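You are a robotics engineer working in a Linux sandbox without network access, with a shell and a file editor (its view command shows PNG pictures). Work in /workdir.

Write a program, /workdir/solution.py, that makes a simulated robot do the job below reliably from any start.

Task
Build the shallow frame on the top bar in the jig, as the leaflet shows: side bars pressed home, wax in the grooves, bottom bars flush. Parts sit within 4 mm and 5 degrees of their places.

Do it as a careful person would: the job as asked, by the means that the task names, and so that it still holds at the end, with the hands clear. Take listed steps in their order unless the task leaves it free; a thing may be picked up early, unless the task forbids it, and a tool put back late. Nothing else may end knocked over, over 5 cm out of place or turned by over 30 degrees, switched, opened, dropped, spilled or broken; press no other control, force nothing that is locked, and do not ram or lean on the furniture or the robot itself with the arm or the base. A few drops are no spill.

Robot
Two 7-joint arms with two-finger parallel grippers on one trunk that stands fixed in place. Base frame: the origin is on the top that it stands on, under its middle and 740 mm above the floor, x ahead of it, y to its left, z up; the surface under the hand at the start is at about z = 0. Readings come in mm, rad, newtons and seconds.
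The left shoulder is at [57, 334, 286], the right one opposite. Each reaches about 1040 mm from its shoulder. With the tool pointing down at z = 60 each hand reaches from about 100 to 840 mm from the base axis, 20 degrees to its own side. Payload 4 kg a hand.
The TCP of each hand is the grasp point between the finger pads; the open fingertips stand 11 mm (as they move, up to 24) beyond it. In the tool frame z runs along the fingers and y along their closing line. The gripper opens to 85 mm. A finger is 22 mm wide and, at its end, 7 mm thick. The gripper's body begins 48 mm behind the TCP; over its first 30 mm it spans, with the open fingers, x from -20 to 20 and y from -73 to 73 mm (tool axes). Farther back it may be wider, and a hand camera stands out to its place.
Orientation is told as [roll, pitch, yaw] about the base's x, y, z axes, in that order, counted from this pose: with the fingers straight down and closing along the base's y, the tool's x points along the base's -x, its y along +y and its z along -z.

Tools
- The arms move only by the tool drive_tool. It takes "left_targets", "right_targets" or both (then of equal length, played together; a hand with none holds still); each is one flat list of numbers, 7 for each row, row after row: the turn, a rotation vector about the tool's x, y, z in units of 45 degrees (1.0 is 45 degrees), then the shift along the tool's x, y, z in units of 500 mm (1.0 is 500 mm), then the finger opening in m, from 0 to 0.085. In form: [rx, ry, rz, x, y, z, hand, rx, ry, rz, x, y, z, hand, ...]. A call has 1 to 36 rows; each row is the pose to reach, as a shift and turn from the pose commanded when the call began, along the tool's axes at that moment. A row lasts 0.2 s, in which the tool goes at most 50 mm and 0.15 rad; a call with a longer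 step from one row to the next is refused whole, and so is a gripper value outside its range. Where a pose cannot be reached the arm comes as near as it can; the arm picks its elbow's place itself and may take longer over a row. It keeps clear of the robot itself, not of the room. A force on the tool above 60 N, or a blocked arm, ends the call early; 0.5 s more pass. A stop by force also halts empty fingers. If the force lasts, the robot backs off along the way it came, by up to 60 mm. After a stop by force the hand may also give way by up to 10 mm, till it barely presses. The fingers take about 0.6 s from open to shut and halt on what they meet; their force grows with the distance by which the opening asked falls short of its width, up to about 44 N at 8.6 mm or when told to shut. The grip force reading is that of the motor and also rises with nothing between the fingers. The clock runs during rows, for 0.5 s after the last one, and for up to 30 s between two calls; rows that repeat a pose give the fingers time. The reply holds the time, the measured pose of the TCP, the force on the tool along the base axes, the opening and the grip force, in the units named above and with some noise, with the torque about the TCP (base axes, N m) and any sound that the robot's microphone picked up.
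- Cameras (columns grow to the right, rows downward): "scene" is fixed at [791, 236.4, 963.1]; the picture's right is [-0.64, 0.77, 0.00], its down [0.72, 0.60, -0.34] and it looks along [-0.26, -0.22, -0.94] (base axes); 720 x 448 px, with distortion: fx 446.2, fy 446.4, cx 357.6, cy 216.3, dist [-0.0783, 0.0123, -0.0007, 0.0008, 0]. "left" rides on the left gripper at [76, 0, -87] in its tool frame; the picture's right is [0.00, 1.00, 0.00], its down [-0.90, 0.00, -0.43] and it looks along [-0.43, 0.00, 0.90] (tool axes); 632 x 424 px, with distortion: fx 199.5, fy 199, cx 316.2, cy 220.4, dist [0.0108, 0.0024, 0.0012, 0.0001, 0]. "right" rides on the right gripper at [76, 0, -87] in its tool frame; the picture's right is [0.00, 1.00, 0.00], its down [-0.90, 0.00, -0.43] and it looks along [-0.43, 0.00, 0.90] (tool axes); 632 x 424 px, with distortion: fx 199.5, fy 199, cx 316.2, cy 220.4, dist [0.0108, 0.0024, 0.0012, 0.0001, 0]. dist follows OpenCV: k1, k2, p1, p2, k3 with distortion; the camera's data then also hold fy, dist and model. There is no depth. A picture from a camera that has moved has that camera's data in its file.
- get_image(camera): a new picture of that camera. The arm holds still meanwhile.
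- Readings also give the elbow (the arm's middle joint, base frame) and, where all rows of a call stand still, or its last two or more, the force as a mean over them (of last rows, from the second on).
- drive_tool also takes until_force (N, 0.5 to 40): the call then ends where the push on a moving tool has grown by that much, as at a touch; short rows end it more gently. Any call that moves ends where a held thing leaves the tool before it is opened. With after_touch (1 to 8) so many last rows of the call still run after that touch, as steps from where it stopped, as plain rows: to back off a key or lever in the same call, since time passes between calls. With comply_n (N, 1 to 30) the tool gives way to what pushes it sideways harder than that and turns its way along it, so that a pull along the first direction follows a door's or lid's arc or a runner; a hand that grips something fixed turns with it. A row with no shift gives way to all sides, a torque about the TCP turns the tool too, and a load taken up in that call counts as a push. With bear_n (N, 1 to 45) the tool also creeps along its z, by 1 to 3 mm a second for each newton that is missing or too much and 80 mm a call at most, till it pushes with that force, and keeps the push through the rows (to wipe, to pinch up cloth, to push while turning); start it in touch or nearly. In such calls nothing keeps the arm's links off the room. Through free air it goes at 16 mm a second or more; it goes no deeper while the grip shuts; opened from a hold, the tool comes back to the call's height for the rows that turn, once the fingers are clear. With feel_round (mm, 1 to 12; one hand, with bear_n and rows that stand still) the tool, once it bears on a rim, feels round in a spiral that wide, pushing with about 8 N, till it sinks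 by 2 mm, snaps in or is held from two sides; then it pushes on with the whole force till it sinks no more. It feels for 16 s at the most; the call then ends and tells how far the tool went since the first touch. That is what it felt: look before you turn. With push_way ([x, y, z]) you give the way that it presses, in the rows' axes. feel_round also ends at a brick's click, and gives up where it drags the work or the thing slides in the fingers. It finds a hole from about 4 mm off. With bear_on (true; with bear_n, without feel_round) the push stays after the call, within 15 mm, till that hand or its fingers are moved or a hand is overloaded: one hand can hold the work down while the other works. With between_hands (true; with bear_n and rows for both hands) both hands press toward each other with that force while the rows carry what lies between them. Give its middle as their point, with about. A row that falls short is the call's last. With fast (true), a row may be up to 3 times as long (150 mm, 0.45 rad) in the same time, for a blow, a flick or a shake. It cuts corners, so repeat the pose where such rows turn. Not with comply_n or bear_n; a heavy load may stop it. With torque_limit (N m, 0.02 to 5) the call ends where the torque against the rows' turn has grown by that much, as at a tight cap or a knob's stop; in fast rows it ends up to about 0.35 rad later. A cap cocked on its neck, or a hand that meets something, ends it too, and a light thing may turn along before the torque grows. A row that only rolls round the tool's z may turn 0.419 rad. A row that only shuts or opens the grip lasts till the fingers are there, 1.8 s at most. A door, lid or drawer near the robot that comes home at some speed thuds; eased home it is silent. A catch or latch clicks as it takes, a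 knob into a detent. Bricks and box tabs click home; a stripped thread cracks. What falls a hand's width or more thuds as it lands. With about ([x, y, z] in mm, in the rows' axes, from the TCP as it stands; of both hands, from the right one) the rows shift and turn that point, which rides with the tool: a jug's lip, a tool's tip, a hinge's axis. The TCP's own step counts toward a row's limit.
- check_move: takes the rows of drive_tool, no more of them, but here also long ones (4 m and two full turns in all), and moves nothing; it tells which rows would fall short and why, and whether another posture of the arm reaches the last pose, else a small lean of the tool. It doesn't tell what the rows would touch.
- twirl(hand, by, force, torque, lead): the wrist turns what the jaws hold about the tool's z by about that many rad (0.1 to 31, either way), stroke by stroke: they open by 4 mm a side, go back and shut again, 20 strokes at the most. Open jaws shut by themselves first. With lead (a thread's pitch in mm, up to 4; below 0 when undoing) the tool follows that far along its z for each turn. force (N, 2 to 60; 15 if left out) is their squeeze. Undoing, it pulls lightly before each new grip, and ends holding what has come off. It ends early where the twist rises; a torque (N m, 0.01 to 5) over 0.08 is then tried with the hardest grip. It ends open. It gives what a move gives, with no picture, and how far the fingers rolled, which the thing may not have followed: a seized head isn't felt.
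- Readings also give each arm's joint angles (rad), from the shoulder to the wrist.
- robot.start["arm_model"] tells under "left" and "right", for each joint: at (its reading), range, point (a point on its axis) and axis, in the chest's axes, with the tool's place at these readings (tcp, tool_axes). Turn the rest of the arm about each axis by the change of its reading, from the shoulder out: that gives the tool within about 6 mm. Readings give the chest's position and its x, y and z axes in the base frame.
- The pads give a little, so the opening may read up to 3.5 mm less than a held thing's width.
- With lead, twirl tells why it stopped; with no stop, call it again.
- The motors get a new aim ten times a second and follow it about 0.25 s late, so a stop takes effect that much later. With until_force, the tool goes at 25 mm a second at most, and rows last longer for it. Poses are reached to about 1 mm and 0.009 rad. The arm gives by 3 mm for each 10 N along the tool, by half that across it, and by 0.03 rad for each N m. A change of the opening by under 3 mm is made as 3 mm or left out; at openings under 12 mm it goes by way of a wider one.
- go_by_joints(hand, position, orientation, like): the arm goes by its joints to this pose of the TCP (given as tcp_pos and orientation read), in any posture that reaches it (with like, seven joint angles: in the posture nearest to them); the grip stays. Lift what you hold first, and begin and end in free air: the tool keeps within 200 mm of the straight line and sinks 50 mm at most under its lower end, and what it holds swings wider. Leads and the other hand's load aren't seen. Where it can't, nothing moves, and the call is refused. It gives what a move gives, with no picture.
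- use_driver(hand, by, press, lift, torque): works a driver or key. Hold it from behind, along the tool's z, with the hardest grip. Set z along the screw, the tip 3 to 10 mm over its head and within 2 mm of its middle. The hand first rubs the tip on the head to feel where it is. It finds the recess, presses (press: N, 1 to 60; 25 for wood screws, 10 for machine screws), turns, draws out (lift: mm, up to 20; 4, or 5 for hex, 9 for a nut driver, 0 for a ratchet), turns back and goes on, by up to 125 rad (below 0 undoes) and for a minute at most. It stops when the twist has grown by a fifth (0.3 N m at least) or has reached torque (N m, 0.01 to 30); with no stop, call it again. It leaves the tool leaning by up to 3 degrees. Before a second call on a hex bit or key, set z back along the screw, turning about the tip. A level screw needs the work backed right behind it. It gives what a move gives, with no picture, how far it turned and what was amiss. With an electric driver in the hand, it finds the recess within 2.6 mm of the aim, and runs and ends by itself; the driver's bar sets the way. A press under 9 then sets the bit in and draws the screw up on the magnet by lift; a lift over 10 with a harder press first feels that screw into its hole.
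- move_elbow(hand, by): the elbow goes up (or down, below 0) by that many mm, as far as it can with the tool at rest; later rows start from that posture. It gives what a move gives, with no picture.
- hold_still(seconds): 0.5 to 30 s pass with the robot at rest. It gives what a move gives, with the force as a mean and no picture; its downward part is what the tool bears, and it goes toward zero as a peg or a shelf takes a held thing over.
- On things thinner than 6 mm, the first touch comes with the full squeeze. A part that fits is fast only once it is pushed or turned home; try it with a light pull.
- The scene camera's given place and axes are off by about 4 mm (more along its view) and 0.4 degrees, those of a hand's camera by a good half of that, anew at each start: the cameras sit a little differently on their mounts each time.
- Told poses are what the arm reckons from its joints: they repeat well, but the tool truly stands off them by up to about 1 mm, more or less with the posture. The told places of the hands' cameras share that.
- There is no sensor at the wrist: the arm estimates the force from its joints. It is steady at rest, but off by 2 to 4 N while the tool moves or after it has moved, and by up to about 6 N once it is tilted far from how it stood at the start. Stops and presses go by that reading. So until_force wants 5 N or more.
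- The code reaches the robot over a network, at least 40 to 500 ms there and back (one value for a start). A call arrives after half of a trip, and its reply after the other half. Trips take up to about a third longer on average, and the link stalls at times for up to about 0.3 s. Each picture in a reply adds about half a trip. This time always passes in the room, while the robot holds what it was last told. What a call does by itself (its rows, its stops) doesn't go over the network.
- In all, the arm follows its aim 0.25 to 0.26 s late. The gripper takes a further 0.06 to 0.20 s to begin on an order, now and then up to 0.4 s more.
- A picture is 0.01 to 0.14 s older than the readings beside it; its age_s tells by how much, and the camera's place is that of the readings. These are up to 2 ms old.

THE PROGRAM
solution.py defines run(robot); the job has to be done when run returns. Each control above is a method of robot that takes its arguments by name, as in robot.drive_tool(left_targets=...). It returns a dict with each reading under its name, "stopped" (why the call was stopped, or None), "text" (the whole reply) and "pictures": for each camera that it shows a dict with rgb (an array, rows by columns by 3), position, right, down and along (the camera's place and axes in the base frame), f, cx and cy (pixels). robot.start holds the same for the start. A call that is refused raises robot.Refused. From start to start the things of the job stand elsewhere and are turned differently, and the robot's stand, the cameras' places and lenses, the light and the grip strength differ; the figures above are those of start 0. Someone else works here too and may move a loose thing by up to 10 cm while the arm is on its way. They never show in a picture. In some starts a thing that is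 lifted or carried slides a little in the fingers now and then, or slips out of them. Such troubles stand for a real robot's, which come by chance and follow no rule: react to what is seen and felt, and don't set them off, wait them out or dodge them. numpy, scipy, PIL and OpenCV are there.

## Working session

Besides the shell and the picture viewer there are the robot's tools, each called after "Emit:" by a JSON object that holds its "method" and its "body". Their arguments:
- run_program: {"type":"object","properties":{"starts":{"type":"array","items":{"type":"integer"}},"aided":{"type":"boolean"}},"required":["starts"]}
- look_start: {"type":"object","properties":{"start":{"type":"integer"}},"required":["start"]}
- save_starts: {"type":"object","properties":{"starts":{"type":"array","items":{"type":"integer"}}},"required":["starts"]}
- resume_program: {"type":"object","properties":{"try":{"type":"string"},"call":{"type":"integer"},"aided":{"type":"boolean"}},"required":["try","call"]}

Start 0 reads:
time: 0.0
left_tcp_pos: [402.2, 223.6, 358.5]
left_orientation: [-0.001, 0.0, 0.0]
left_contact_force: [0.0, 0.0, 0.0]
left_moment: [0.0, 0.0, 0.0]
left_grip_width: 85.3
left_gripper_force: 0.2
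left_joint angles: [-0.709, 0.469, -1.538, 1.55, 0.469, 1.573, 2.316]
left_elbow: [193.0, 459.0, 663.9]
right_tcp_pos: [420.5, -187.6, 321.8]
right_orientation: [0.002, -0.002, -0.002]
right_contact_force: [0.0, 0.0, 0.0]
right_moment: [0.0, 0.0, 0.0]
right_grip_width: 85.3
right_gripper_force: 0.0
right_joint angles: [-0.26, 0.284, -0.833, 1.576, 0.215, 1.374, 2.545]
right_elbow: [168.0, -365.8, 691.0]
chest position: [0.1, 0.1, 285.7]
chest axes: [[1.0, -0.0002, 0.0], [0.0002, 1.0, 0.0], [0.0, 0.0, 1.0]]
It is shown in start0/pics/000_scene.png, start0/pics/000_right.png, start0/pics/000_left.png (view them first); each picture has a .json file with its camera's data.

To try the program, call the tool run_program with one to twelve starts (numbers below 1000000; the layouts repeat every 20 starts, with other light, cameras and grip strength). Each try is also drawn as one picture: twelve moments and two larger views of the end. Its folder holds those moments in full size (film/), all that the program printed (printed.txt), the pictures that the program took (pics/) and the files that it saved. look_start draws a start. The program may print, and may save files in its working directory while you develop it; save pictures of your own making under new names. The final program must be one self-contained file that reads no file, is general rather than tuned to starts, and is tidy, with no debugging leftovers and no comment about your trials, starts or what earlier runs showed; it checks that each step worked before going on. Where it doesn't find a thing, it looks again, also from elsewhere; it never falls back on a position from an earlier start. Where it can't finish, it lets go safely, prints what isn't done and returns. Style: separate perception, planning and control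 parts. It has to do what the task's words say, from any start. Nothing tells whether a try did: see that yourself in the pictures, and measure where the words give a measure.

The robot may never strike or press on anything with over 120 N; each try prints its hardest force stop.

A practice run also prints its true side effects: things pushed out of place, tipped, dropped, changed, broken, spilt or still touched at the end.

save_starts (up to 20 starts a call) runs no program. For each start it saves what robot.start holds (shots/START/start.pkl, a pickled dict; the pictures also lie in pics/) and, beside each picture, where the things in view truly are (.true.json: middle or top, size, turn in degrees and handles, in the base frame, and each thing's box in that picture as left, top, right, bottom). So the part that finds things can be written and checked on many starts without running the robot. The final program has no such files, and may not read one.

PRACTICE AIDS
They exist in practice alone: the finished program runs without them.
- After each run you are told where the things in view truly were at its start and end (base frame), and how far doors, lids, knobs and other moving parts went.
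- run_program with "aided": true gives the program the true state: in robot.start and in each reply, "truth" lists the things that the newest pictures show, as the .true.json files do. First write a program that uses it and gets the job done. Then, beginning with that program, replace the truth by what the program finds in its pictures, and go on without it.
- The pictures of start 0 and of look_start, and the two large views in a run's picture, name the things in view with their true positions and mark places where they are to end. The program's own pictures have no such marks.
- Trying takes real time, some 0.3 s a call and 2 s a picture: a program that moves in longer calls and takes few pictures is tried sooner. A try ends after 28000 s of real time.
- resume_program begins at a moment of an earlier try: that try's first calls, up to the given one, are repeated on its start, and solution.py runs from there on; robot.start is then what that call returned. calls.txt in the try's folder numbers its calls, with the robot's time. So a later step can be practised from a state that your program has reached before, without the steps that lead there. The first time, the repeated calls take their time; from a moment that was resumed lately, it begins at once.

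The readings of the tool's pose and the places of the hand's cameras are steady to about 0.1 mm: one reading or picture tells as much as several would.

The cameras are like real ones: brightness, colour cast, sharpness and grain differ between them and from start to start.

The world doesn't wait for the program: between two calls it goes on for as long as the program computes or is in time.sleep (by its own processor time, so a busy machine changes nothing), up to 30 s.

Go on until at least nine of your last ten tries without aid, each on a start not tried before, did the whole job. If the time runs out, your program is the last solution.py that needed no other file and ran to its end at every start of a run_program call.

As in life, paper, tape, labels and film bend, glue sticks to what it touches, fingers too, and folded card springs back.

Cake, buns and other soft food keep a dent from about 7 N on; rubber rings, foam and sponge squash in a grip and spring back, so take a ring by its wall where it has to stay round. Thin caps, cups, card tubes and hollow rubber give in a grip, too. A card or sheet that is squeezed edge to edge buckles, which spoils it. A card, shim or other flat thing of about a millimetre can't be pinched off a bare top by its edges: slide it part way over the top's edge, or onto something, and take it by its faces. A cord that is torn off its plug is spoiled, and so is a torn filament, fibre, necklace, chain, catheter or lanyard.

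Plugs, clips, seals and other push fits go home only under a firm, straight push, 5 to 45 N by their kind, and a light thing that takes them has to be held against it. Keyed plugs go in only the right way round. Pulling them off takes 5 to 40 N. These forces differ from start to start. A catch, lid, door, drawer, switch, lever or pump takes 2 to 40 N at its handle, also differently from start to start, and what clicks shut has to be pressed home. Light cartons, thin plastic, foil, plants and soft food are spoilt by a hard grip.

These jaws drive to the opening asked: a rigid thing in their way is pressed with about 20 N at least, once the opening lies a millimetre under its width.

```bash
cd /workdir; ls -laR . | head -50; cat start0/pics/*.json; nproc; free -g; python3 -c "import cv2, numpy, scipy; print(cv2.__version__, numpy.__version__, scipy.__version__)"
```

```text
.:
total 16
drwxr-xr-x  4 agent agent 4096 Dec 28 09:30 .
drwxr-xr-x 22 root  root  4096 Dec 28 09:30 ..
drwxr-xr-x  2 agent agent 4096 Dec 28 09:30 pics
drwxr-xr-x  3 agent agent 4096 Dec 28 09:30 start0

./pics:
total 8
drwxr-xr-x 2 agent agent 4096 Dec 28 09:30 .
drwxr-xr-x 4 agent agent 4096 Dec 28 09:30 ..

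./start0:
total 12
drwxr-xr-x 3 agent agent 4096 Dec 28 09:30 .
drwxr-xr-x 4 agent agent 4096 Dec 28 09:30 ..
drwxr-xr-x 2 agent agent 4096 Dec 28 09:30 pics

./start0/pics:
total 1248
drwxr-xr-x 2 agent agent   4096 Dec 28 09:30 .
drwxr-xr-x 3 agent agent   4096 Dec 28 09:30 ..
-rw-r--r-- 1 agent agent    268 Jan  1  1970 000_left.json
-rw-r--r-- 1 agent agent 422366 Jan  1  1970 000_left.png
-rw-r--r-- 1 agent agent    270 Jan  1  1970 000_right.json
-rw-r--r-- 1 agent agent 370539 Jan  1  1970 000_right.png
-rw-r--r-- 1 agent agent    274 Jan  1  1970 000_scene.json
-rw-r--r-- 1 agent agent 457448 Jan  1  1970 000_scene.png
{"position": [326.8, 224.3, 444.9], "right": [0.0027, 1.0, -0.0009], "down": [0.9029, -0.002, 0.4297], "along": [0.4297, -0.002, -0.9029], "f": 199.5, "cx": 316.2, "cy": 220.4, "fy": 199.0, "dist": [0.0108, 0.0024, 0.0012, 0.0001, 0], "model": "radial", "age_s": 0.03}{"position": [343.7, -187.3, 409.7], "right": [0.0047, 1.0, 0.0017], "down": [0.9024, -0.005, 0.4309], "along": [0.4309, -0.0005, -0.9024], "f": 199.5, "cx": 316.2, "cy": 220.4, "fy": 199.0, "dist": [0.0108, 0.0024, 0.0012, 0.0001, 0], "model": "radial", "age_s": 0.029}{"position": [791.0, 236.4, 963.1], "right": [-0.6427, 0.7661, 0.0], "down": [0.7206, 0.6044, -0.3398], "along": [-0.2603, -0.2184, -0.9405], "f": 446.2, "cx": 357.6, "cy": 216.3, "fy": 446.4, "dist": [-0.0783, 0.0123, -0.0007, 0.0008, 0], "model": "radial", "age_s": 0.026}2
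               total        used        free      shared  buff/cache   available
Mem:               3           0           3           0           0           3
Swap:              0           0           0
4.12.0 2.3.5 1.16.1
```

View /workdir/start0/pics/000_scene.png

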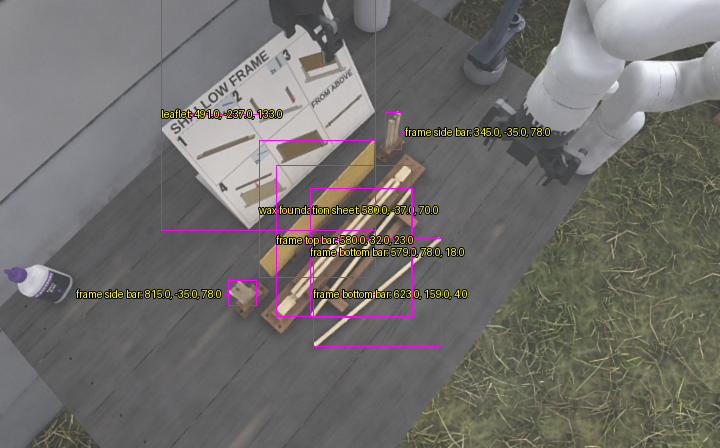

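View /workdir/start0/pics/000_right.png

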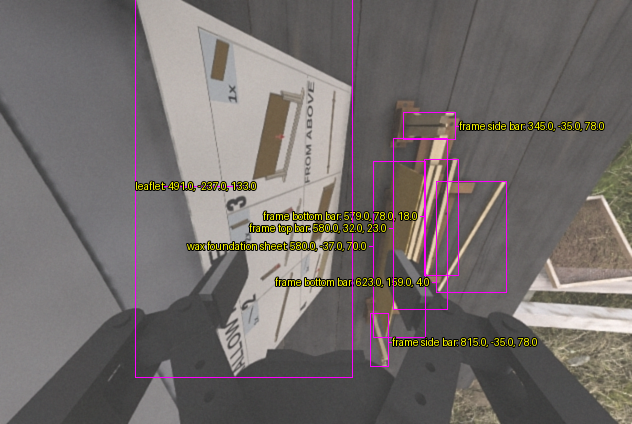

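View /workdir/start0/pics/000_left.png

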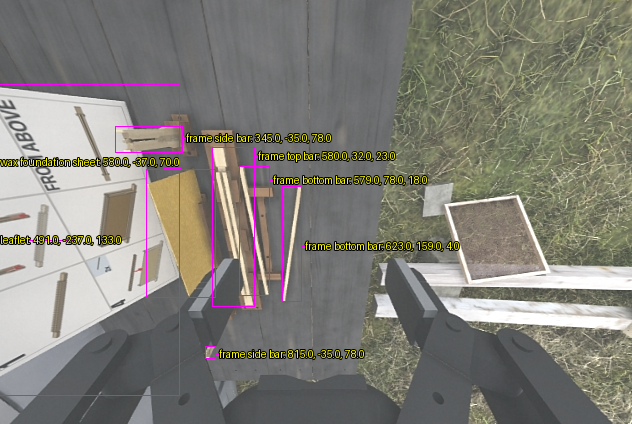

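Emit:
{"method": "save_starts", "body": {"starts": [0,1,2,3,4,5,6,7,8,9,10,11,12,13,14,15,16,17,18,19]}}

```text
shots/0: start.pkl, pics/000_scene.true.json, pics/000_right.true.json, pics/000_left.true.json
shots/1: start.pkl, pics/000_scene.true.json, pics/000_right.true.json, pics/000_left.true.json
shots/2: start.pkl, pics/000_scene.true.json, pics/000_right.true.json, pics/000_left.true.json
shots/3: start.pkl, pics/000_scene.true.json, pics/000_right.true.json, pics/000_left.true.json
shots/4: start.pkl, pics/000_scene.true.json, pics/000_right.true.json, pics/000_left.true.json
shots/5: start.pkl, pics/000_scene.true.json, pics/000_right.true.json, pics/000_left.true.json
shots/6: start.pkl, pics/000_scene.true.json, pics/000_right.true.json, pics/000_left.true.json
shots/7: start.pkl, pics/000_scene.true.json, pics/000_right.true.json, pics/000_left.true.json
shots/8: start.pkl, pics/000_scene.true.json, pics/000_right.true.json, pics/000_left.true.json
shots/9: start.pkl, pics/000_scene.true.json, pics/000_right.true.json, pics/000_left.true.json
shots/10: start.pkl, pics/000_scene.true.json, pics/000_right.true.json, pics/000_left.true.json
shots/11: start.pkl, pics/000_scene.true.json, pics/000_right.true.json, pics/000_left.true.json
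shots/12: start.pkl, pics/000_scene.true.json, pics/000_right.true.json, pics/000_left.true.json
shots/13: start.pkl, pics/000_scene.true.json, pics/000_right.true.json, pics/000_left.true.json
shots/14: start.pkl, pics/000_scene.true.json, pics/000_right.true.json, pics/000_left.true.json
shots/15: start.pkl, pics/000_scene.true.json, pics/000_right.true.json, pics/000_left.true.json
shots/16: start.pkl, pics/000_scene.true.json, pics/000_right.true.json, pics/000_left.true.json
shots/17: start.pkl, pics/000_scene.true.json, pics/000_right.true.json, pics/000_left.true.json
shots/18: start.pkl, pics/000_scene.true.json, pics/000_right.true.json, pics/000_left.true.json
shots/19: start.pkl, pics/000_scene.true.json, pics/000_right.true.json, pics/000_left.true.json
```

Emit:
{"method": "look_start", "body": {"start": 1}}

```text
time: 0.0
left_tcp_pos: [416.1, 194.2, 291.8]
left_orientation: [0.0, 0.0, 0.0]
left_contact_force: [0.0, 0.0, 0.0]
left_moment: [0.0, 0.0, 0.0]
left_grip_width: 85.1
left_gripper_force: 0.0
left_joint angles: [-0.017, 0.229, -0.469, 1.676, 0.108, 1.262, 2.665]
left_elbow: [153.0, 338.0, 695.9]
right_tcp_pos: [435.7, -146.9, 272.9]
right_orientation: [-0.002, 0.0, 0.0]
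right_contact_force: [0.0, 0.0, 0.0]
right_moment: [0.0, 0.0, 0.0]
right_grip_width: 85.1
right_gripper_force: 0.1
right_joint angles: [0.005, 0.361, -0.621, 1.604, 0.22, 1.248, 2.477]
right_elbow: [204.9, -336.0, 681.1]
chest position: [0.1, -0.1, 286.0]
chest axes: [[1.0, 0.0, 0.0], [0.0, 1.0, 0.0], [0.0, 0.0, 1.0]]
pictures: runs/002_start1/pics/000_scene.png, runs/002_start1/pics/000_right.png, runs/002_start1/pics/000_left.png
```

```bash
cd /workdir; ls shots/0 shots/0/pics; cat shots/0/pics/000_scene.true.json; echo; cat shots/1/pics/000_scene.true.json; python3 -c "
import pickle
d=pickle.load(open('shots/0/start.pkl','rb'))
for k,v in d.items():
    if k=='pictures':
        for c,p in v.items(): print(c,{a:(b.shape if hasattr(b,'shape') else b) for a,b in p.items()})
    else: print(k,':',v)
"
```

```text
shots/0:
pics
start.pkl

shots/0/pics:
000_left.json
000_left.png
000_left.true.json
000_right.json
000_right.png
000_right.true.json
000_scene.json
000_scene.png
000_scene.true.json
{"time_s": 0.0, "things": [{"name": "wax foundation sheet", "centre": [580.0, -37.0, 70.0], "size": [343.0, 2.0, 124.0], "yaw": 180.0, "tilt": 1, "foot_top_z": [8.0, 132.0], "box": [259, 140, 375, 277]}, {"name": "frame bottom bar", "centre": [623.0, 159.0, 4.0], "size": [356.0, 8.0, 8.0], "yaw": 170.0, "tilt": 0, "foot_top_z": [0.0, 8.0], "box": [313, 238, 441, 346]}, {"name": "frame bottom bar", "centre": [579.0, 78.0, 18.0], "size": [356.0, 8.0, 8.0], "yaw": -177.0, "tilt": 0, "foot_top_z": [14.0, 22.0], "box": [310, 188, 412, 317]}, {"name": "frame side bar", "centre": [815.0, -35.0, 78.0], "size": [9.0, 34.0, 140.0], "yaw": -90.0, "tilt": 0, "foot_top_z": [8.0, 148.0], "box": [228, 280, 256, 305]}, {"name": "frame side bar", "centre": [345.0, -35.0, 78.0], "size": [9.0, 34.0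, 140.0], "yaw": -90.0, "tilt": 0, "foot_top_z": [8.0, 148.0], "box": [385, 112, 401, 149]}, {"name": "leaflet", "centre": [491.0, -237.0, 133.0], "size": [420.0, 193.0, 265.0], "yaw": 177.0, "tilt": 0, "foot_top_z": [0.0, 265.0], "box": [161, -1, 375, 230]}, {"name": "frame top bar", "centre": [580.0, 32.0, 23.0], "size": [432.0, 22.0, 18.0], "yaw": 180.0, "tilt": 0, "foot_top_z": [14.0, 32.0], "box": [276, 165, 411, 316]}]}
{"time_s": 0.0, "things": [{"name": "wax foundation sheet", "centre": [580.0, -37.0, 70.0], "size": [343.0, 2.0, 124.0], "yaw": 180.0, "tilt": 1, "foot_top_z": [8.0, 132.0], "box": [230, 155, 371, 307]}, {"name": "frame bottom bar", "centre": [667.0, 128.0, 16.0], "size": [356.0, 8.0, 8.0], "yaw": 176.0, "tilt": 4, "foot_top_z": [0.0, 33.0], "box": [265, 265, 427, 381]}, {"name": "frame bottom bar", "centre": [580.0, 77.0, 18.0], "size": [356.0, 8.0, 8.0], "yaw": 180.0, "tilt": 0, "foot_top_z": [14.0, 22.0], "box": [288, 224, 423, 338]}, {"name": "frame side bar", "centre": [815.0, -35.0, 78.0], "size": [9.0, 34.0, 140.0], "yaw": -90.0, "tilt": 0, "foot_top_z": [8.0, 148.0], "box": [186, 248, 218, 324]}, {"name": "frame side bar", "centre": [345.0, -35.0, 78.0], "size": [9.0, 34.0, 140.0], "yaw": -90.0, "tilt": 0, "foot_top_z": [8.0, 148.0], "box": [383, 134, 397, 192]}, {"name": "leaflet", "centre": [521.0, -251.0, 133.0], "size": [420.0, 193.0, 265.0], "yaw": -163.0, "tilt": 0, "foot_top_z": [0.0, 265.0], "box": [137, 46, 335, 276]}, {"name": "frame top bar", "centre": [580.0, 32.0, 23.0], "size": [432.0, 22.0, 18.0], "yaw": 180.0, "tilt": 0, "foot_top_z": [14.0, 32.0], "box": [245, 206, 417, 340]}]}stopped : None
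text : time: 0.0
left_tcp_pos: [402.2, 223.6, 358.5]
left_orientation: [-0.001, 0.0, 0.0]
left_contact_force: [0.0, 0.0, 0.0]
left_moment: [0.0, 0.0, 0.0]
left_grip_width: 85.3
left_gripper_force: 0.2
left_joint angles: [-0.709, 0.469, -1.538, 1.55, 0.469, 1.573, 2.316]
left_elbow: [193.0, 459.0, 663.9]
right_tcp_pos: [420.5, -187.6, 321.8]
right_orientation: [0.002, -0.002, -0.002]
right_contact_force: [0.0, 0.0, 0.0]
right_moment: [0.0, 0.0, 0.0]
right_grip_width: 85.3
right_gripper_force: 0.0
right_joint angles: [-0.26, 0.284, -0.833, 1.576, 0.215, 1.374, 2.545]
right_elbow: [168.0, -365.8, 691.0]
chest position: [0.1, 0.1, 285.7]
chest axes: [[1.0, -0.0002, 0.0], [0.0002, 1.0, 0.0], [0.0, 0.0, 1.0]]
time : 0.0
left_tcp_pos : [402.2, 223.6, 358.5]
left_orientation : [-0.001, 0.0, 0.0]
left_contact_force : [0.0, 0.0, 0.0]
left_moment : [0.0, 0.0, 0.0]
left_grip_width : 85.3
left_gripper_force : 0.2
left_joint angles : [-0.709, 0.469, -1.538, 1.55, 0.469, 1.573, 2.316]
left_elbow : [193.0, 459.0, 663.9]
right_tcp_pos : [420.5, -187.6, 321.8]
right_orientation : [0.002, -0.002, -0.002]
right_contact_force : [0.0, 0.0, 0.0]
right_moment : [0.0, 0.0, 0.0]
right_grip_width : 85.3
right_gripper_force : 0.0
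right_joint angles : [-0.26, 0.284, -0.833, 1.576, 0.215, 1.374, 2.545]
right_elbow : [168.0, -365.8, 691.0]
chest position : [0.1, 0.1, 285.7]
chest axes : [[1.0, -0.0002, 0.0], [0.0002, 1.0, 0.0], [0.0, 0.0, 1.0]]
scene {'position': (3,), 'right': (3,), 'down': (3,), 'along': (3,), 'f': 446.2, 'cx': 357.6, 'cy': 216.3, 'fy': 446.4, 'dist': (5,), 'model': 'radial', 'age_s': 0.026, 'rgb': (448, 720, 3)}
right {'position': (3,), 'right': (3,), 'down': (3,), 'along': (3,), 'f': 199.5, 'cx': 316.2, 'cy': 220.4, 'fy': 199.0, 'dist': (5,), 'model': 'radial', 'age_s': 0.029, 'rgb': (424, 632, 3)}
left {'position': (3,), 'right': (3,), 'down': (3,), 'along': (3,), 'f': 199.5, 'cx': 316.2, 'cy': 220.4, 'fy': 199.0, 'dist': (5,), 'model': 'radial', 'age_s': 0.03, 'rgb': (424, 632, 3)}
arm_model : {'left': {'at': [-0.70791, 0.47019, -1.53764, 1.5502, 0.46932, 1.57289, 2.31675], 'range': [[-3.05433, 3.05433], [-2.19911, 2.19911], [-3.05433, 3.05433], [0.03491, 2.53073], [-3.05433, 3.05433], [-2.04204, 2.04204], [-3.05433, 3.05433]], 'point': [[60.0, 330.0, -128.3], [56.5, 334.1, 0.0], [124.8, 400.9, 187.6], [193.0, 459.0, 378.0], [330.4, 302.2, 381.6], [402.2, 224.4, 382.0], [402.2, 224.0, 214.5]], 'axis': [[0.0, 0.0, -1.0], [-0.6503, 0.7597, 0.0], [0.3442, 0.2946, 0.8915], [0.6554, 0.6045, -0.4528], [0.6793, -0.7338, 0.0034], [0.7339, 0.6793, -0.0005], [0.0006, -0.0013, -1.0]], 'slides': [False, False, False, False, False, False, False], 'tcp': [402.3, 223.8, 72.5], 'tool_axes': [[-1.0, -0.0009, -0.0006], [-0.0009, 1.0, -0.0013], [0.0006, -0.0013, -1.0]]}, 'right': {'at': [-0.25936, 0.28536, -0.83322, 1.57516, 0.21398, 1.3741, 2.54504], 'range': [[-3.05433, 3.05433], [-2.19911, 2.19911], [-3.05433, 3.05433], [0.03491, 2.53073], [-3.05433, 3.05433], [-2.04204, 2.04204], [-3.05433,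 3.05433]], 'point': [[60.0, -330.0, -128.3], [58.6, -335.2, 0.0], [114.2, -356.5, 201.9], [168.2, -366.4, 405.1], [334.2, -246.4, 366.1], [420.2, -188.0, 345.6], [420.3, -187.7, 178.2]], 'axis': [[0.0, 0.0, 1.0], [0.2564, 0.9666, 0.0], [-0.272, 0.0722, -0.9596], [-0.514, 0.8321, 0.2083], [-0.8123, -0.5502, 0.1935], [-0.5608, 0.8279, 0.0], [-0.0015, -0.0011, 1.0]], 'slides': [False, False, False, False, False, False, False], 'tcp': [420.5, -187.5, 36.1], 'tool_axes': [[-1.0, 0.0012, -0.0015], [0.0012, 1.0, 0.0011], [0.0015, 0.0011, -1.0]]}}
```

View /workdir/runs/002_start1/pics/000_scene.png

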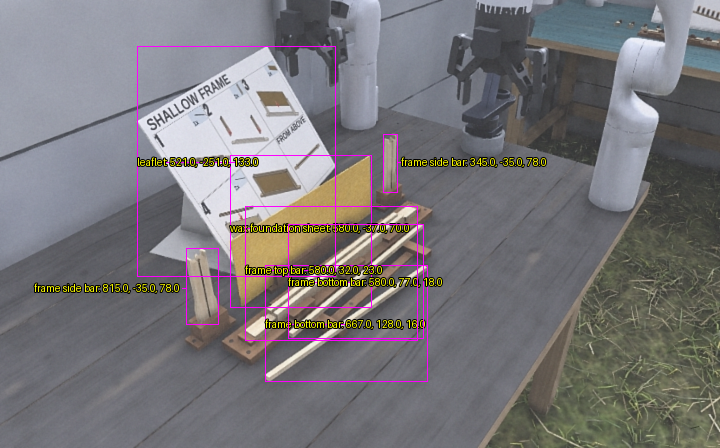

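```bash
cd /workdir; cat > tab.py <<'E'
import json,pickle,numpy as np
for s in range(20):
    d=pickle.load(open(f'shots/{s}/start.pkl','rb'))
    th={}
    seen=set()
    print('---',s,'L',d['left_tcp_pos'],'R',d['right_tcp_pos'],'chest',d['chest position'],'cam',d['pictures']['scene']['position'],d['pictures']['scene']['f'],d['pictures']['scene']['rgb'].shape,d['pictures']['left']['f'],d['pictures']['left']['rgb'].shape)
    for c in ['scene','left','right']:
        for t in json.load(open(f'shots/{s}/pics/000_{c}.true.json'))['things']:
            k=(t['name'],tuple(t['centre']))
            if k in seen: continue
            seen.add(k)
            print('   ',c[0],t['name'],t['centre'],t['size'],t['yaw'],t['tilt'],t['foot_top_z'],{a:b for a,b in t.items() if a not in('name','centre','size','yaw','tilt','foot_top_z','box')})
E
python3 tab.py
```

```text
--- 0 L [402.2, 223.6, 358.5] R [420.5, -187.6, 321.8] chest [0.1, 0.1, 285.7] cam [791.  236.4 963.1] 446.2 (448, 720, 3) 199.5 (424, 632, 3)
    s wax foundation sheet [580.0, -37.0, 70.0] [343.0, 2.0, 124.0] 180.0 1 [8.0, 132.0] {}
    s frame bottom bar [623.0, 159.0, 4.0] [356.0, 8.0, 8.0] 170.0 0 [0.0, 8.0] {}
    s frame bottom bar [579.0, 78.0, 18.0] [356.0, 8.0, 8.0] -177.0 0 [14.0, 22.0] {}
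    s frame side bar [815.0, -35.0, 78.0] [9.0, 34.0, 140.0] -90.0 0 [8.0, 148.0] {}
    s frame side bar [345.0, -35.0, 78.0] [9.0, 34.0, 140.0] -90.0 0 [8.0, 148.0] {}
    s leaflet [491.0, -237.0, 133.0] [420.0, 193.0, 265.0] 177.0 0 [0.0, 265.0] {}
    s frame top bar [580.0, 32.0, 23.0] [432.0, 22.0, 18.0] 180.0 0 [14.0, 32.0] {}
--- 1 L [416.1, 194.2, 291.8] R [435.7, -146.9, 272.9] chest [0.1, -0.1, 286.0] cam [1177.3  524.9  613.3] 573.0 (448, 720, 3) 199.5 (424, 632, 3)
    s wax foundation sheet [580.0, -37.0, 70.0] [343.0, 2.0, 124.0] 180.0 1 [8.0, 132.0] {}
    s frame bottom bar [667.0, 128.0, 16.0] [356.0, 8.0, 8.0] 176.0 4 [0.0, 33.0] {}
    s frame bottom bar [580.0, 77.0, 18.0] [356.0, 8.0, 8.0] 180.0 0 [14.0, 22.0] {}
    s frame side bar [815.0, -35.0, 78.0] [9.0, 34.0, 140.0] -90.0 0 [8.0, 148.0] {}
    s frame side bar [345.0, -35.0, 78.0] [9.0, 34.0, 140.0] -90.0 0 [8.0, 148.0] {}
    s leaflet [521.0, -251.0, 133.0] [420.0, 193.0, 265.0] -163.0 0 [0.0, 265.0] {}
    s frame top bar [580.0, 32.0, 23.0] [432.0, 22.0, 18.0] 180.0 0 [14.0, 32.0] {}
--- 2 L [427.0, 169.3, 314.5] R [437.0, -143.8, 271.7] chest [-0.1, 0.1, 285.6] cam [ 812.3  458.1 1249.2] 573.0 (448, 720, 3) 199.5 (424, 632, 3)
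    s wax foundation sheet [580.0, -37.0, 70.0] [343.0, 2.0, 124.0] 180.0 1 [8.0, 132.0] {}
    s frame bottom bar [534.0, 153.0, 14.0] [356.0, 8.0, 8.0] -164.0 11 [0.0, 27.0] {}
    s frame bottom bar [582.0, 68.0, 18.0] [356.0, 8.0, 8.0] 179.0 0 [14.0, 22.0] {}
    s frame side bar [815.0, -35.0, 78.0] [9.0, 34.0, 140.0] -90.0 0 [8.0, 148.0] {}
    s frame side bar [345.0, -35.0, 78.0] [9.0, 34.0, 140.0] -90.0 0 [8.0, 148.0] {}
    s frame top bar [580.0, 32.0, 23.0] [432.0, 22.0, 18.0] 180.0 0 [14.0, 32.0] {}
    s leaflet [704.0, -274.0, 133.0] [420.0, 193.0, 265.0] -160.0 0 [0.0, 265.0] {}
--- 3 L [416.3, 194.9, 332.9] R [422.9, -180.0, 337.2] chest [-0.0, -0.0, 285.6] cam [836.9 273.6 948.3] 502.2 (448, 720, 3) 199.5 (424, 632, 3)
    s wax foundation sheet [580.0, -37.0, 70.0] [343.0, 2.0, 124.0] 180.0 1 [8.0, 132.0] {}
    s frame bottom bar [556.0, 165.0, 12.0] [356.0, 8.0, 8.0] 165.0 3 [0.0, 24.0] {}
    s frame bottom bar [580.0, 77.0, 18.0] [356.0, 8.0, 8.0] 180.0 0 [14.0, 22.0] {}
    s frame side bar [815.0, -35.0, 78.0] [9.0, 34.0, 140.0] -90.0 0 [8.0, 148.0] {}
    s frame side bar [345.0, -35.0, 78.0] [9.0, 34.0, 140.0] -90.0 0 [8.0, 148.0] {}
    s leaflet [611.0, -259.0, 133.0] [420.0, 193.0, 265.0] -172.0 0 [0.0, 265.0] {}
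    s frame top bar [580.0, 32.0, 23.0] [432.0, 22.0, 18.0] 180.0 0 [14.0, 32.0] {}
--- 4 L [470.4, 273.3, 335.3] R [439.0, -135.5, 265.8] chest [-0.1, 0.0, 285.8] cam [ 495.6  351.2 1014.8] 506.0 (448, 720, 3) 199.5 (424, 632, 3)
    s wax foundation sheet [580.0, -37.0, 70.0] [343.0, 2.0, 124.0] 180.0 1 [8.0, 132.0] {}
    s frame bottom bar [533.0, 152.0, 4.0] [356.0, 8.0, 8.0] -173.0 90 [0.0, 8.0] {}
    s frame bottom bar [580.0, 77.0, 18.0] [356.0, 8.0, 8.0] 180.0 0 [14.0, 22.0] {}
    s frame side bar [815.0, -35.0, 78.0] [9.0, 34.0, 140.0] -90.0 0 [8.0, 148.0] {}
    s frame side bar [345.0, -35.0, 78.0] [9.0, 34.0, 140.0] -90.0 0 [8.0, 148.0] {}
    s leaflet [471.0, -268.0, 133.0] [420.0, 193.0, 265.0] -169.0 0 [0.0, 265.0] {}
    s frame top bar [580.0, 32.0, 23.0] [432.0, 22.0, 18.0] 180.0 0 [14.0, 32.0] {}
--- 5 L [426.2, 172.6, 277.9] R [444.3, -118.4, 316.6] chest [0.1, -0.1, 285.6] cam [ 770.4  291.9 1012.5] 508.5 (448, 720, 3) 199.5 (424, 632, 3)
    s wax foundation sheet [580.0, -37.0, 70.0] [343.0, 2.0, 124.0] 180.0 1 [8.0, 132.0] {}
    s frame bottom bar [563.0, 165.0, 4.0] [356.0, 8.0, 8.0] 177.0 0 [0.0, 8.0] {}
    s frame bottom bar [580.0, 77.0, 18.0] [356.0, 8.0, 8.0] 180.0 0 [14.0, 22.0] {}
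    s frame side bar [815.0, -35.0, 78.0] [9.0, 34.0, 140.0] -90.0 0 [8.0, 148.0] {}
    s frame side bar [345.0, -35.0, 78.0] [9.0, 34.0, 140.0] -90.0 0 [8.0, 148.0] {}
    s leaflet [458.0, -255.0, 133.0] [420.0, 193.0, 265.0] -179.0 0 [0.0, 265.0] {}
    s frame top bar [580.0, 32.0, 23.0] [432.0, 22.0, 18.0] 180.0 0 [14.0, 32.0] {}
--- 6 L [492.0, 230.6, 273.1] R [435.3, -147.8, 316.3] chest [0.0, 0.0, 285.8] cam [649.9 267.7 956.1] 398.3 (448, 720, 3) 199.5 (424, 632, 3)
    s wax foundation sheet [580.0, -37.0, 70.0] [343.0, 2.0, 124.0] 180.0 1 [8.0, 132.0] {}
    s frame bottom bar [656.0, 146.0, 4.0] [356.0, 8.0, 8.0] 173.0 90 [0.0, 8.0] {}
    s frame bottom bar [580.0, 77.0, 18.0] [356.0, 8.0, 8.0] 180.0 0 [14.0, 22.0] {}
    s frame side bar [815.0, -35.0, 78.0] [9.0, 34.0, 140.0] -90.0 0 [8.0, 148.0] {}
    s frame side bar [345.0, -35.0, 78.0] [9.0, 34.0, 140.0] -90.0 0 [8.0, 148.0] {}
    s leaflet [637.0, -254.0, 133.0] [420.0, 193.0, 265.0] -166.0 0 [0.0, 265.0] {}
    s frame top bar [580.0, 32.0, 23.0] [432.0, 22.0, 18.0] 180.0 0 [14.0, 32.0] {}
--- 7 L [468.6, 274.5, 297.9] R [440.8, -130.1, 260.3] chest [0.2, 0.1, 285.8] cam [835.2 226.1 993.7] 542.0 (448, 720, 3) 199.5 (424, 632, 3)
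    s wax foundation sheet [580.0, -37.0, 70.0] [343.0, 2.0, 124.0] 180.0 1 [8.0, 132.0] {}
    s frame bottom bar [611.0, 141.0, 4.0] [356.0, 8.0, 8.0] 177.0 0 [0.0, 8.0] {}
    s frame bottom bar [576.0, 84.0, 18.0] [356.0, 8.0, 8.0] -179.0 0 [14.0, 22.0] {}
    s frame side bar [815.0, -35.0, 78.0] [9.0, 34.0, 140.0] -90.0 0 [8.0, 148.0] {}
    s frame side bar [345.0, -35.0, 78.0] [9.0, 34.0, 140.0] -90.0 0 [8.0, 148.0] {}
    s frame top bar [580.0, 32.0, 23.0] [432.0, 22.0, 18.0] 180.0 0 [14.0, 32.0] {}
    s leaflet [682.0, -262.0, 133.0] [420.0, 193.0, 265.0] 178.0 0 [0.0, 265.0] {}
--- 8 L [468.8, 274.6, 327.7] R [524.8, -246.5, 268.3] chest [0.1, 0.1, 286.0] cam [ 503.9  257.  1001.7] 465.5 (448, 720, 3) 199.5 (424, 632, 3)
    s wax foundation sheet [580.0, -37.0, 70.0] [343.0, 2.0, 124.0] 180.0 1 [8.0, 132.0] {}
    s frame bottom bar [582.0, 150.0, 4.0] [356.0, 8.0, 8.0] -177.0 0 [0.0, 8.0] {}
    s frame bottom bar [580.0, 77.0, 18.0] [356.0, 8.0, 8.0] 180.0 0 [14.0, 22.0] {}
    s frame side bar [815.0, -35.0, 78.0] [9.0, 34.0, 140.0] -90.0 0 [8.0, 148.0] {}
    s frame side bar [345.0, -35.0, 78.0] [9.0, 34.0, 140.0] -90.0 0 [8.0, 148.0] {}
    s leaflet [499.0, -282.0, 133.0] [420.0, 193.0, 265.0] -175.0 0 [0.0, 265.0] {}
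    s frame top bar [580.0, 32.0, 23.0] [432.0, 22.0, 18.0] 180.0 0 [14.0, 32.0] {}
--- 9 L [502.5, 206.2, 292.5] R [497.4, -220.4, 255.9] chest [0.1, 0.0, 285.7] cam [951.5 423.5 856.7] 573.0 (448, 720, 3) 199.5 (424, 632, 3)
    s wax foundation sheet [580.0, -37.0, 70.0] [343.0, 2.0, 124.0] 180.0 1 [8.0, 132.0] {}
    s frame bottom bar [606.0, 155.0, 12.0] [356.0, 8.0, 8.0] -168.0 3 [0.0, 24.0] {}
    s frame bottom bar [580.0, 77.0, 18.0] [356.0, 8.0, 8.0] 180.0 0 [14.0, 22.0] {}
    s frame side bar [815.0, -35.0, 78.0] [9.0, 34.0, 140.0] -90.0 0 [8.0, 148.0] {}
    s frame side bar [345.0, -35.0, 78.0] [9.0, 34.0, 140.0] -90.0 0 [8.0, 148.0] {}
    s leaflet [524.0, -262.0, 133.0] [420.0, 193.0, 265.0] -172.0 0 [0.0, 265.0] {}
    s frame top bar [580.0, 32.0, 23.0] [432.0, 22.0, 18.0] 180.0 0 [14.0, 32.0] {}
--- 10 L [476.0, 261.9, 312.1] R [439.0, -136.6, 344.5] chest [0.1, -0.0, 285.7] cam [905.9 143.2 936.7] 467.3 (448, 720, 3) 199.5 (424, 632, 3)
    s wax foundation sheet [580.0, -37.0, 70.0] [343.0, 2.0, 124.0] 180.0 1 [8.0, 132.0] {}
    s frame bottom bar [580.0, 127.0, 13.0] [356.0, 8.0, 8.0] -175.0 3 [0.0, 25.0] {}
    s frame bottom bar [579.0, 71.0, 18.0] [356.0, 8.0, 8.0] 178.0 0 [14.0, 22.0] {}
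    s frame side bar [815.0, -35.0, 78.0] [9.0, 34.0, 140.0] -90.0 0 [8.0, 148.0] {}
    s frame side bar [345.0, -35.0, 78.0] [9.0, 34.0, 140.0] -90.0 0 [8.0, 148.0] {}
    s leaflet [583.0, -265.0, 133.0] [420.0, 193.0, 265.0] 165.0 0 [0.0, 265.0] {}
    s frame top bar [580.0, 32.0, 23.0] [432.0, 22.0, 18.0] 180.0 0 [14.0, 32.0] {}
--- 11 L [427.8, 167.0, 296.2] R [435.0, -149.7, 355.3] chest [0.1, 0.0, 285.8] cam [ 549.3  217.3 1011.2] 450.9 (448, 720, 3) 199.5 (424, 632, 3)
    s wax foundation sheet [580.0, -37.0, 70.0] [343.0, 2.0, 124.0] 180.0 1 [8.0, 132.0] {}
    s frame bottom bar [601.0, 165.0, 4.0] [356.0, 8.0, 8.0] 171.0 0 [0.0, 8.0] {}
    s frame bottom bar [580.0, 77.0, 18.0] [356.0, 8.0, 8.0] 180.0 0 [14.0, 22.0] {}
    s frame side bar [815.0, -35.0, 78.0] [9.0, 34.0, 140.0] -90.0 0 [8.0, 148.0] {}
    s frame side bar [345.0, -35.0, 78.0] [9.0, 34.0, 140.0] -90.0 0 [8.0, 148.0] {}
    s leaflet [570.0, -294.0, 133.0] [420.0, 193.0, 265.0] -174.0 0 [0.0, 265.0] {}
    s frame top bar [580.0, 32.0, 23.0] [432.0, 22.0, 18.0] 180.0 0 [14.0, 32.0] {}
--- 12 L [467.0, 278.5, 270.5] R [436.7, -143.4, 304.0] chest [0.0, -0.1, 285.7] cam [797.9 178.1 931.5] 482.2 (448, 720, 3) 199.5 (424, 632, 3)
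    s wax foundation sheet [480.0, -37.0, 70.0] [343.0, 2.0, 124.0] 180.0 1 [8.0, 132.0] {}
    s frame bottom bar [452.0, 164.0, 4.0] [356.0, 8.0, 8.0] 171.0 0 [0.0, 8.0] {}
    s frame bottom bar [480.0, 77.0, 18.0] [356.0, 8.0, 8.0] 180.0 0 [14.0, 22.0] {}
    s frame side bar [715.0, -35.0, 78.0] [9.0, 34.0, 140.0] -90.0 0 [8.0, 148.0] {}
    s frame side bar [245.0, -35.0, 78.0] [9.0, 34.0, 140.0] -90.0 0 [8.0, 148.0] {}
    s leaflet [418.0, -263.0, 133.0] [420.0, 193.0, 265.0] 159.0 0 [0.0, 265.0] {}
    s frame top bar [480.0, 32.0, 23.0] [432.0, 22.0, 18.0] 180.0 0 [14.0, 32.0] {}
--- 13 L [480.0, 254.7, 339.4] R [441.4, -129.5, 301.9] chest [-0.0, 0.1, 285.8] cam [ 656.2  292.7 1000.5] 534.0 (448, 720, 3) 199.5 (424, 632, 3)
    s wax foundation sheet [580.0, -37.0, 70.0] [343.0, 2.0, 124.0] 180.0 1 [8.0, 132.0] {}
    s frame bottom bar [617.0, 130.0, 14.0] [356.0, 8.0, 8.0] 174.0 3 [0.0, 28.0] {}
    s frame bottom bar [580.0, 77.0, 18.0] [356.0, 8.0, 8.0] 180.0 0 [14.0, 22.0] {}
    s frame side bar [815.0, -35.0, 78.0] [9.0, 34.0, 140.0] -90.0 0 [8.0, 148.0] {}
    s frame side bar [345.0, -35.0, 78.0] [9.0, 34.0, 140.0] -90.0 0 [8.0, 148.0] {}
    s leaflet [675.0, -204.0, 133.0] [420.0, 193.0, 265.0] 174.0 0 [0.0, 265.0] {}
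    s frame top bar [580.0, 32.0, 23.0] [432.0, 22.0, 18.0] 180.0 0 [14.0, 32.0] {}
--- 14 L [522.1, 293.9, 281.8] R [437.7, -139.2, 352.5] chest [-0.1, 0.1, 286.0] cam [453.8 272.  988.2] 573.0 (448, 720, 3) 199.5 (424, 632, 3)
    s wax foundation sheet [480.0, -37.0, 70.0] [343.0, 2.0, 124.0] 180.0 1 [8.0, 132.0] {}
    s frame bottom bar [521.0, 159.0, 4.0] [356.0, 8.0, 8.0] 170.0 0 [0.0, 8.0] {}
    s frame bottom bar [480.0, 74.0, 18.0] [356.0, 8.0, 8.0] 180.0 0 [14.0, 22.0] {}
    s frame side bar [715.0, -35.0, 78.0] [9.0, 34.0, 140.0] -90.0 0 [8.0, 148.0] {}
    s frame side bar [245.0, -35.0, 78.0] [9.0, 34.0, 140.0] -90.0 0 [8.0, 148.0] {}
    s leaflet [506.0, -256.0, 133.0] [420.0, 193.0, 265.0] 179.0 0 [0.0, 265.0] {}
    s frame top bar [480.0, 32.0, 23.0] [432.0, 22.0, 18.0] 180.0 0 [14.0, 32.0] {}
--- 15 L [416.2, 195.9, 275.8] R [492.8, -229.1, 308.8] chest [0.0, -0.2, 285.9] cam [565.1 369.7 960.1] 477.2 (448, 720, 3) 199.5 (424, 632, 3)
    s wax foundation sheet [580.0, -37.0, 70.0] [343.0, 2.0, 124.0] 180.0 1 [8.0, 132.0] {}
    s frame bottom bar [646.0, 150.0, 4.0] [356.0, 8.0, 8.0] 171.0 90 [0.0, 8.0] {}
    s frame bottom bar [580.0, 76.0, 18.0] [356.0, 8.0, 8.0] 177.0 0 [14.0, 22.0] {}
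    s frame side bar [815.0, -35.0, 78.0] [9.0, 34.0, 140.0] -90.0 0 [8.0, 148.0] {}
    s frame side bar [345.0, -35.0, 78.0] [9.0, 34.0, 140.0] -90.0 0 [8.0, 148.0] {}
    s leaflet [644.0, -277.0, 133.0] [420.0, 193.0, 265.0] 176.0 0 [0.0, 265.0] {}
    s frame top bar [580.0, 32.0, 23.0] [432.0, 22.0, 18.0] 180.0 0 [14.0, 32.0] {}
--- 16 L [411.2, 205.6, 320.7] R [441.8, -129.0, 302.7] chest [0.1, 0.1, 285.8] cam [ 592.5  346.5 1014.8] 451.6 (448, 720, 3) 199.5 (424, 632, 3)
    s wax foundation sheet [580.0, -37.0, 70.0] [343.0, 2.0, 124.0] 180.0 1 [8.0, 132.0] {}
    s frame bottom bar [551.0, 156.0, 4.0] [356.0, 8.0, 8.0] 172.0 0 [0.0, 8.0] {}
    s frame bottom bar [577.0, 74.0, 18.0] [356.0, 8.0, 8.0] 178.0 0 [14.0, 22.0] {}
    s frame side bar [815.0, -35.0, 78.0] [9.0, 34.0, 140.0] -90.0 0 [8.0, 148.0] {}
    s frame side bar [345.0, -35.0, 78.0] [9.0, 34.0, 140.0] -90.0 0 [8.0, 148.0] {}
    s frame top bar [580.0, 32.0, 23.0] [432.0, 22.0, 18.0] 180.0 0 [14.0, 32.0] {}
    s leaflet [651.0, -326.0, 133.0] [420.0, 193.0, 265.0] 176.0 0 [0.0, 265.0] {}
--- 17 L [471.2, 270.9, 329.0] R [434.5, -150.2, 324.4] chest [0.0, -0.1, 285.8] cam [879.4 275.1 967.4] 530.4 (448, 720, 3) 199.5 (424, 632, 3)
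    s wax foundation sheet [580.0, -37.0, 70.0] [343.0, 2.0, 124.0] 180.0 1 [8.0, 132.0] {}
    s frame bottom bar [570.0, 164.0, 4.0] [356.0, 8.0, 8.0] -178.0 0 [0.0, 8.0] {}
    s frame bottom bar [580.0, 79.0, 18.0] [356.0, 8.0, 8.0] -178.0 0 [14.0, 22.0] {}
    s frame side bar [815.0, -35.0, 78.0] [9.0, 34.0, 140.0] -90.0 0 [8.0, 148.0] {}
    s frame side bar [345.0, -35.0, 78.0] [9.0, 34.0, 140.0] -90.0 0 [8.0, 148.0] {}
    s leaflet [683.0, -252.0, 133.0] [420.0, 193.0, 265.0] -178.0 0 [0.0, 265.0] {}
    s frame top bar [580.0, 32.0, 23.0] [432.0, 22.0, 18.0] 180.0 0 [14.0, 32.0] {}
--- 18 L [416.8, 195.4, 330.0] R [501.7, -208.8, 271.0] chest [-0.2, 0.1, 285.6] cam [950.9 618.8 706.9] 573.0 (448, 720, 3) 199.5 (424, 632, 3)
    s wax foundation sheet [530.0, -37.0, 70.0] [343.0, 2.0, 124.0] 180.0 1 [8.0, 132.0] {}
    s frame bottom bar [532.0, 165.0, 4.0] [356.0, 8.0, 8.0] 175.0 0 [0.0, 8.0] {}
    s frame bottom bar [530.0, 77.0, 18.0] [356.0, 8.0, 8.0] 180.0 0 [14.0, 22.0] {}
    s frame side bar [765.0, -35.0, 78.0] [9.0, 34.0, 140.0] -90.0 0 [8.0, 148.0] {}
    s frame side bar [295.0, -35.0, 78.0] [9.0, 34.0, 140.0] -90.0 0 [8.0, 148.0] {}
    s leaflet [475.0, -246.0, 133.0] [420.0, 193.0, 265.0] -162.0 0 [0.0, 265.0] {}
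    s frame top bar [530.0, 32.0, 23.0] [432.0, 22.0, 18.0] 180.0 0 [14.0, 32.0] {}
--- 19 L [420.6, 186.2, 320.4] R [415.2, -198.1, 333.7] chest [-0.1, 0.2, 285.7] cam [ 697.9  290.7 1025.7] 430.5 (448, 720, 3) 199.5 (424, 632, 3)
    s wax foundation sheet [580.0, -37.0, 70.0] [343.0, 2.0, 124.0] 180.0 1 [8.0, 132.0] {}
    s frame bottom bar [538.0, 160.0, 4.0] [356.0, 8.0, 8.0] 175.0 0 [0.0, 8.0] {}
    s frame bottom bar [580.0, 77.0, 18.0] [356.0, 8.0, 8.0] 180.0 0 [14.0, 22.0] {}
    s frame side bar [815.0, -35.0, 78.0] [9.0, 34.0, 140.0] -90.0 0 [8.0, 148.0] {}
    s frame side bar [345.0, -35.0, 78.0] [9.0, 34.0, 140.0] -90.0 0 [8.0, 148.0] {}
    s leaflet [652.0, -335.0, 133.0] [420.0, 193.0, 265.0] 177.0 0 [0.0, 265.0] {}
    s frame top bar [580.0, 32.0, 23.0] [432.0, 22.0, 18.0] 180.0 0 [14.0, 32.0] {}
```

```bash
cd /workdir; mkdir -p v; cat > mont.py <<'E'
import pickle,numpy as np,cv2
for g in range(0,20,4):
    ims=[]
    for s in range(g,g+4):
        d=pickle.load(open(f'shots/{s}/start.pkl','rb'))
        im=d['pictures']['scene']['rgb'][:,:,::-1].copy()
        im=cv2.resize(im,(900,560),interpolation=cv2.INTER_CUBIC)
        cv2.putText(im,str(s),(10,30),0,1,(0,0,255),2)
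        ims.append(im)
    cv2.imwrite(f'v/m{g}.png',np.vstack([np.hstack(ims[:2]),np.hstack(ims[2:])]))
E
python3 mont.py
```

```text
(no output)
```

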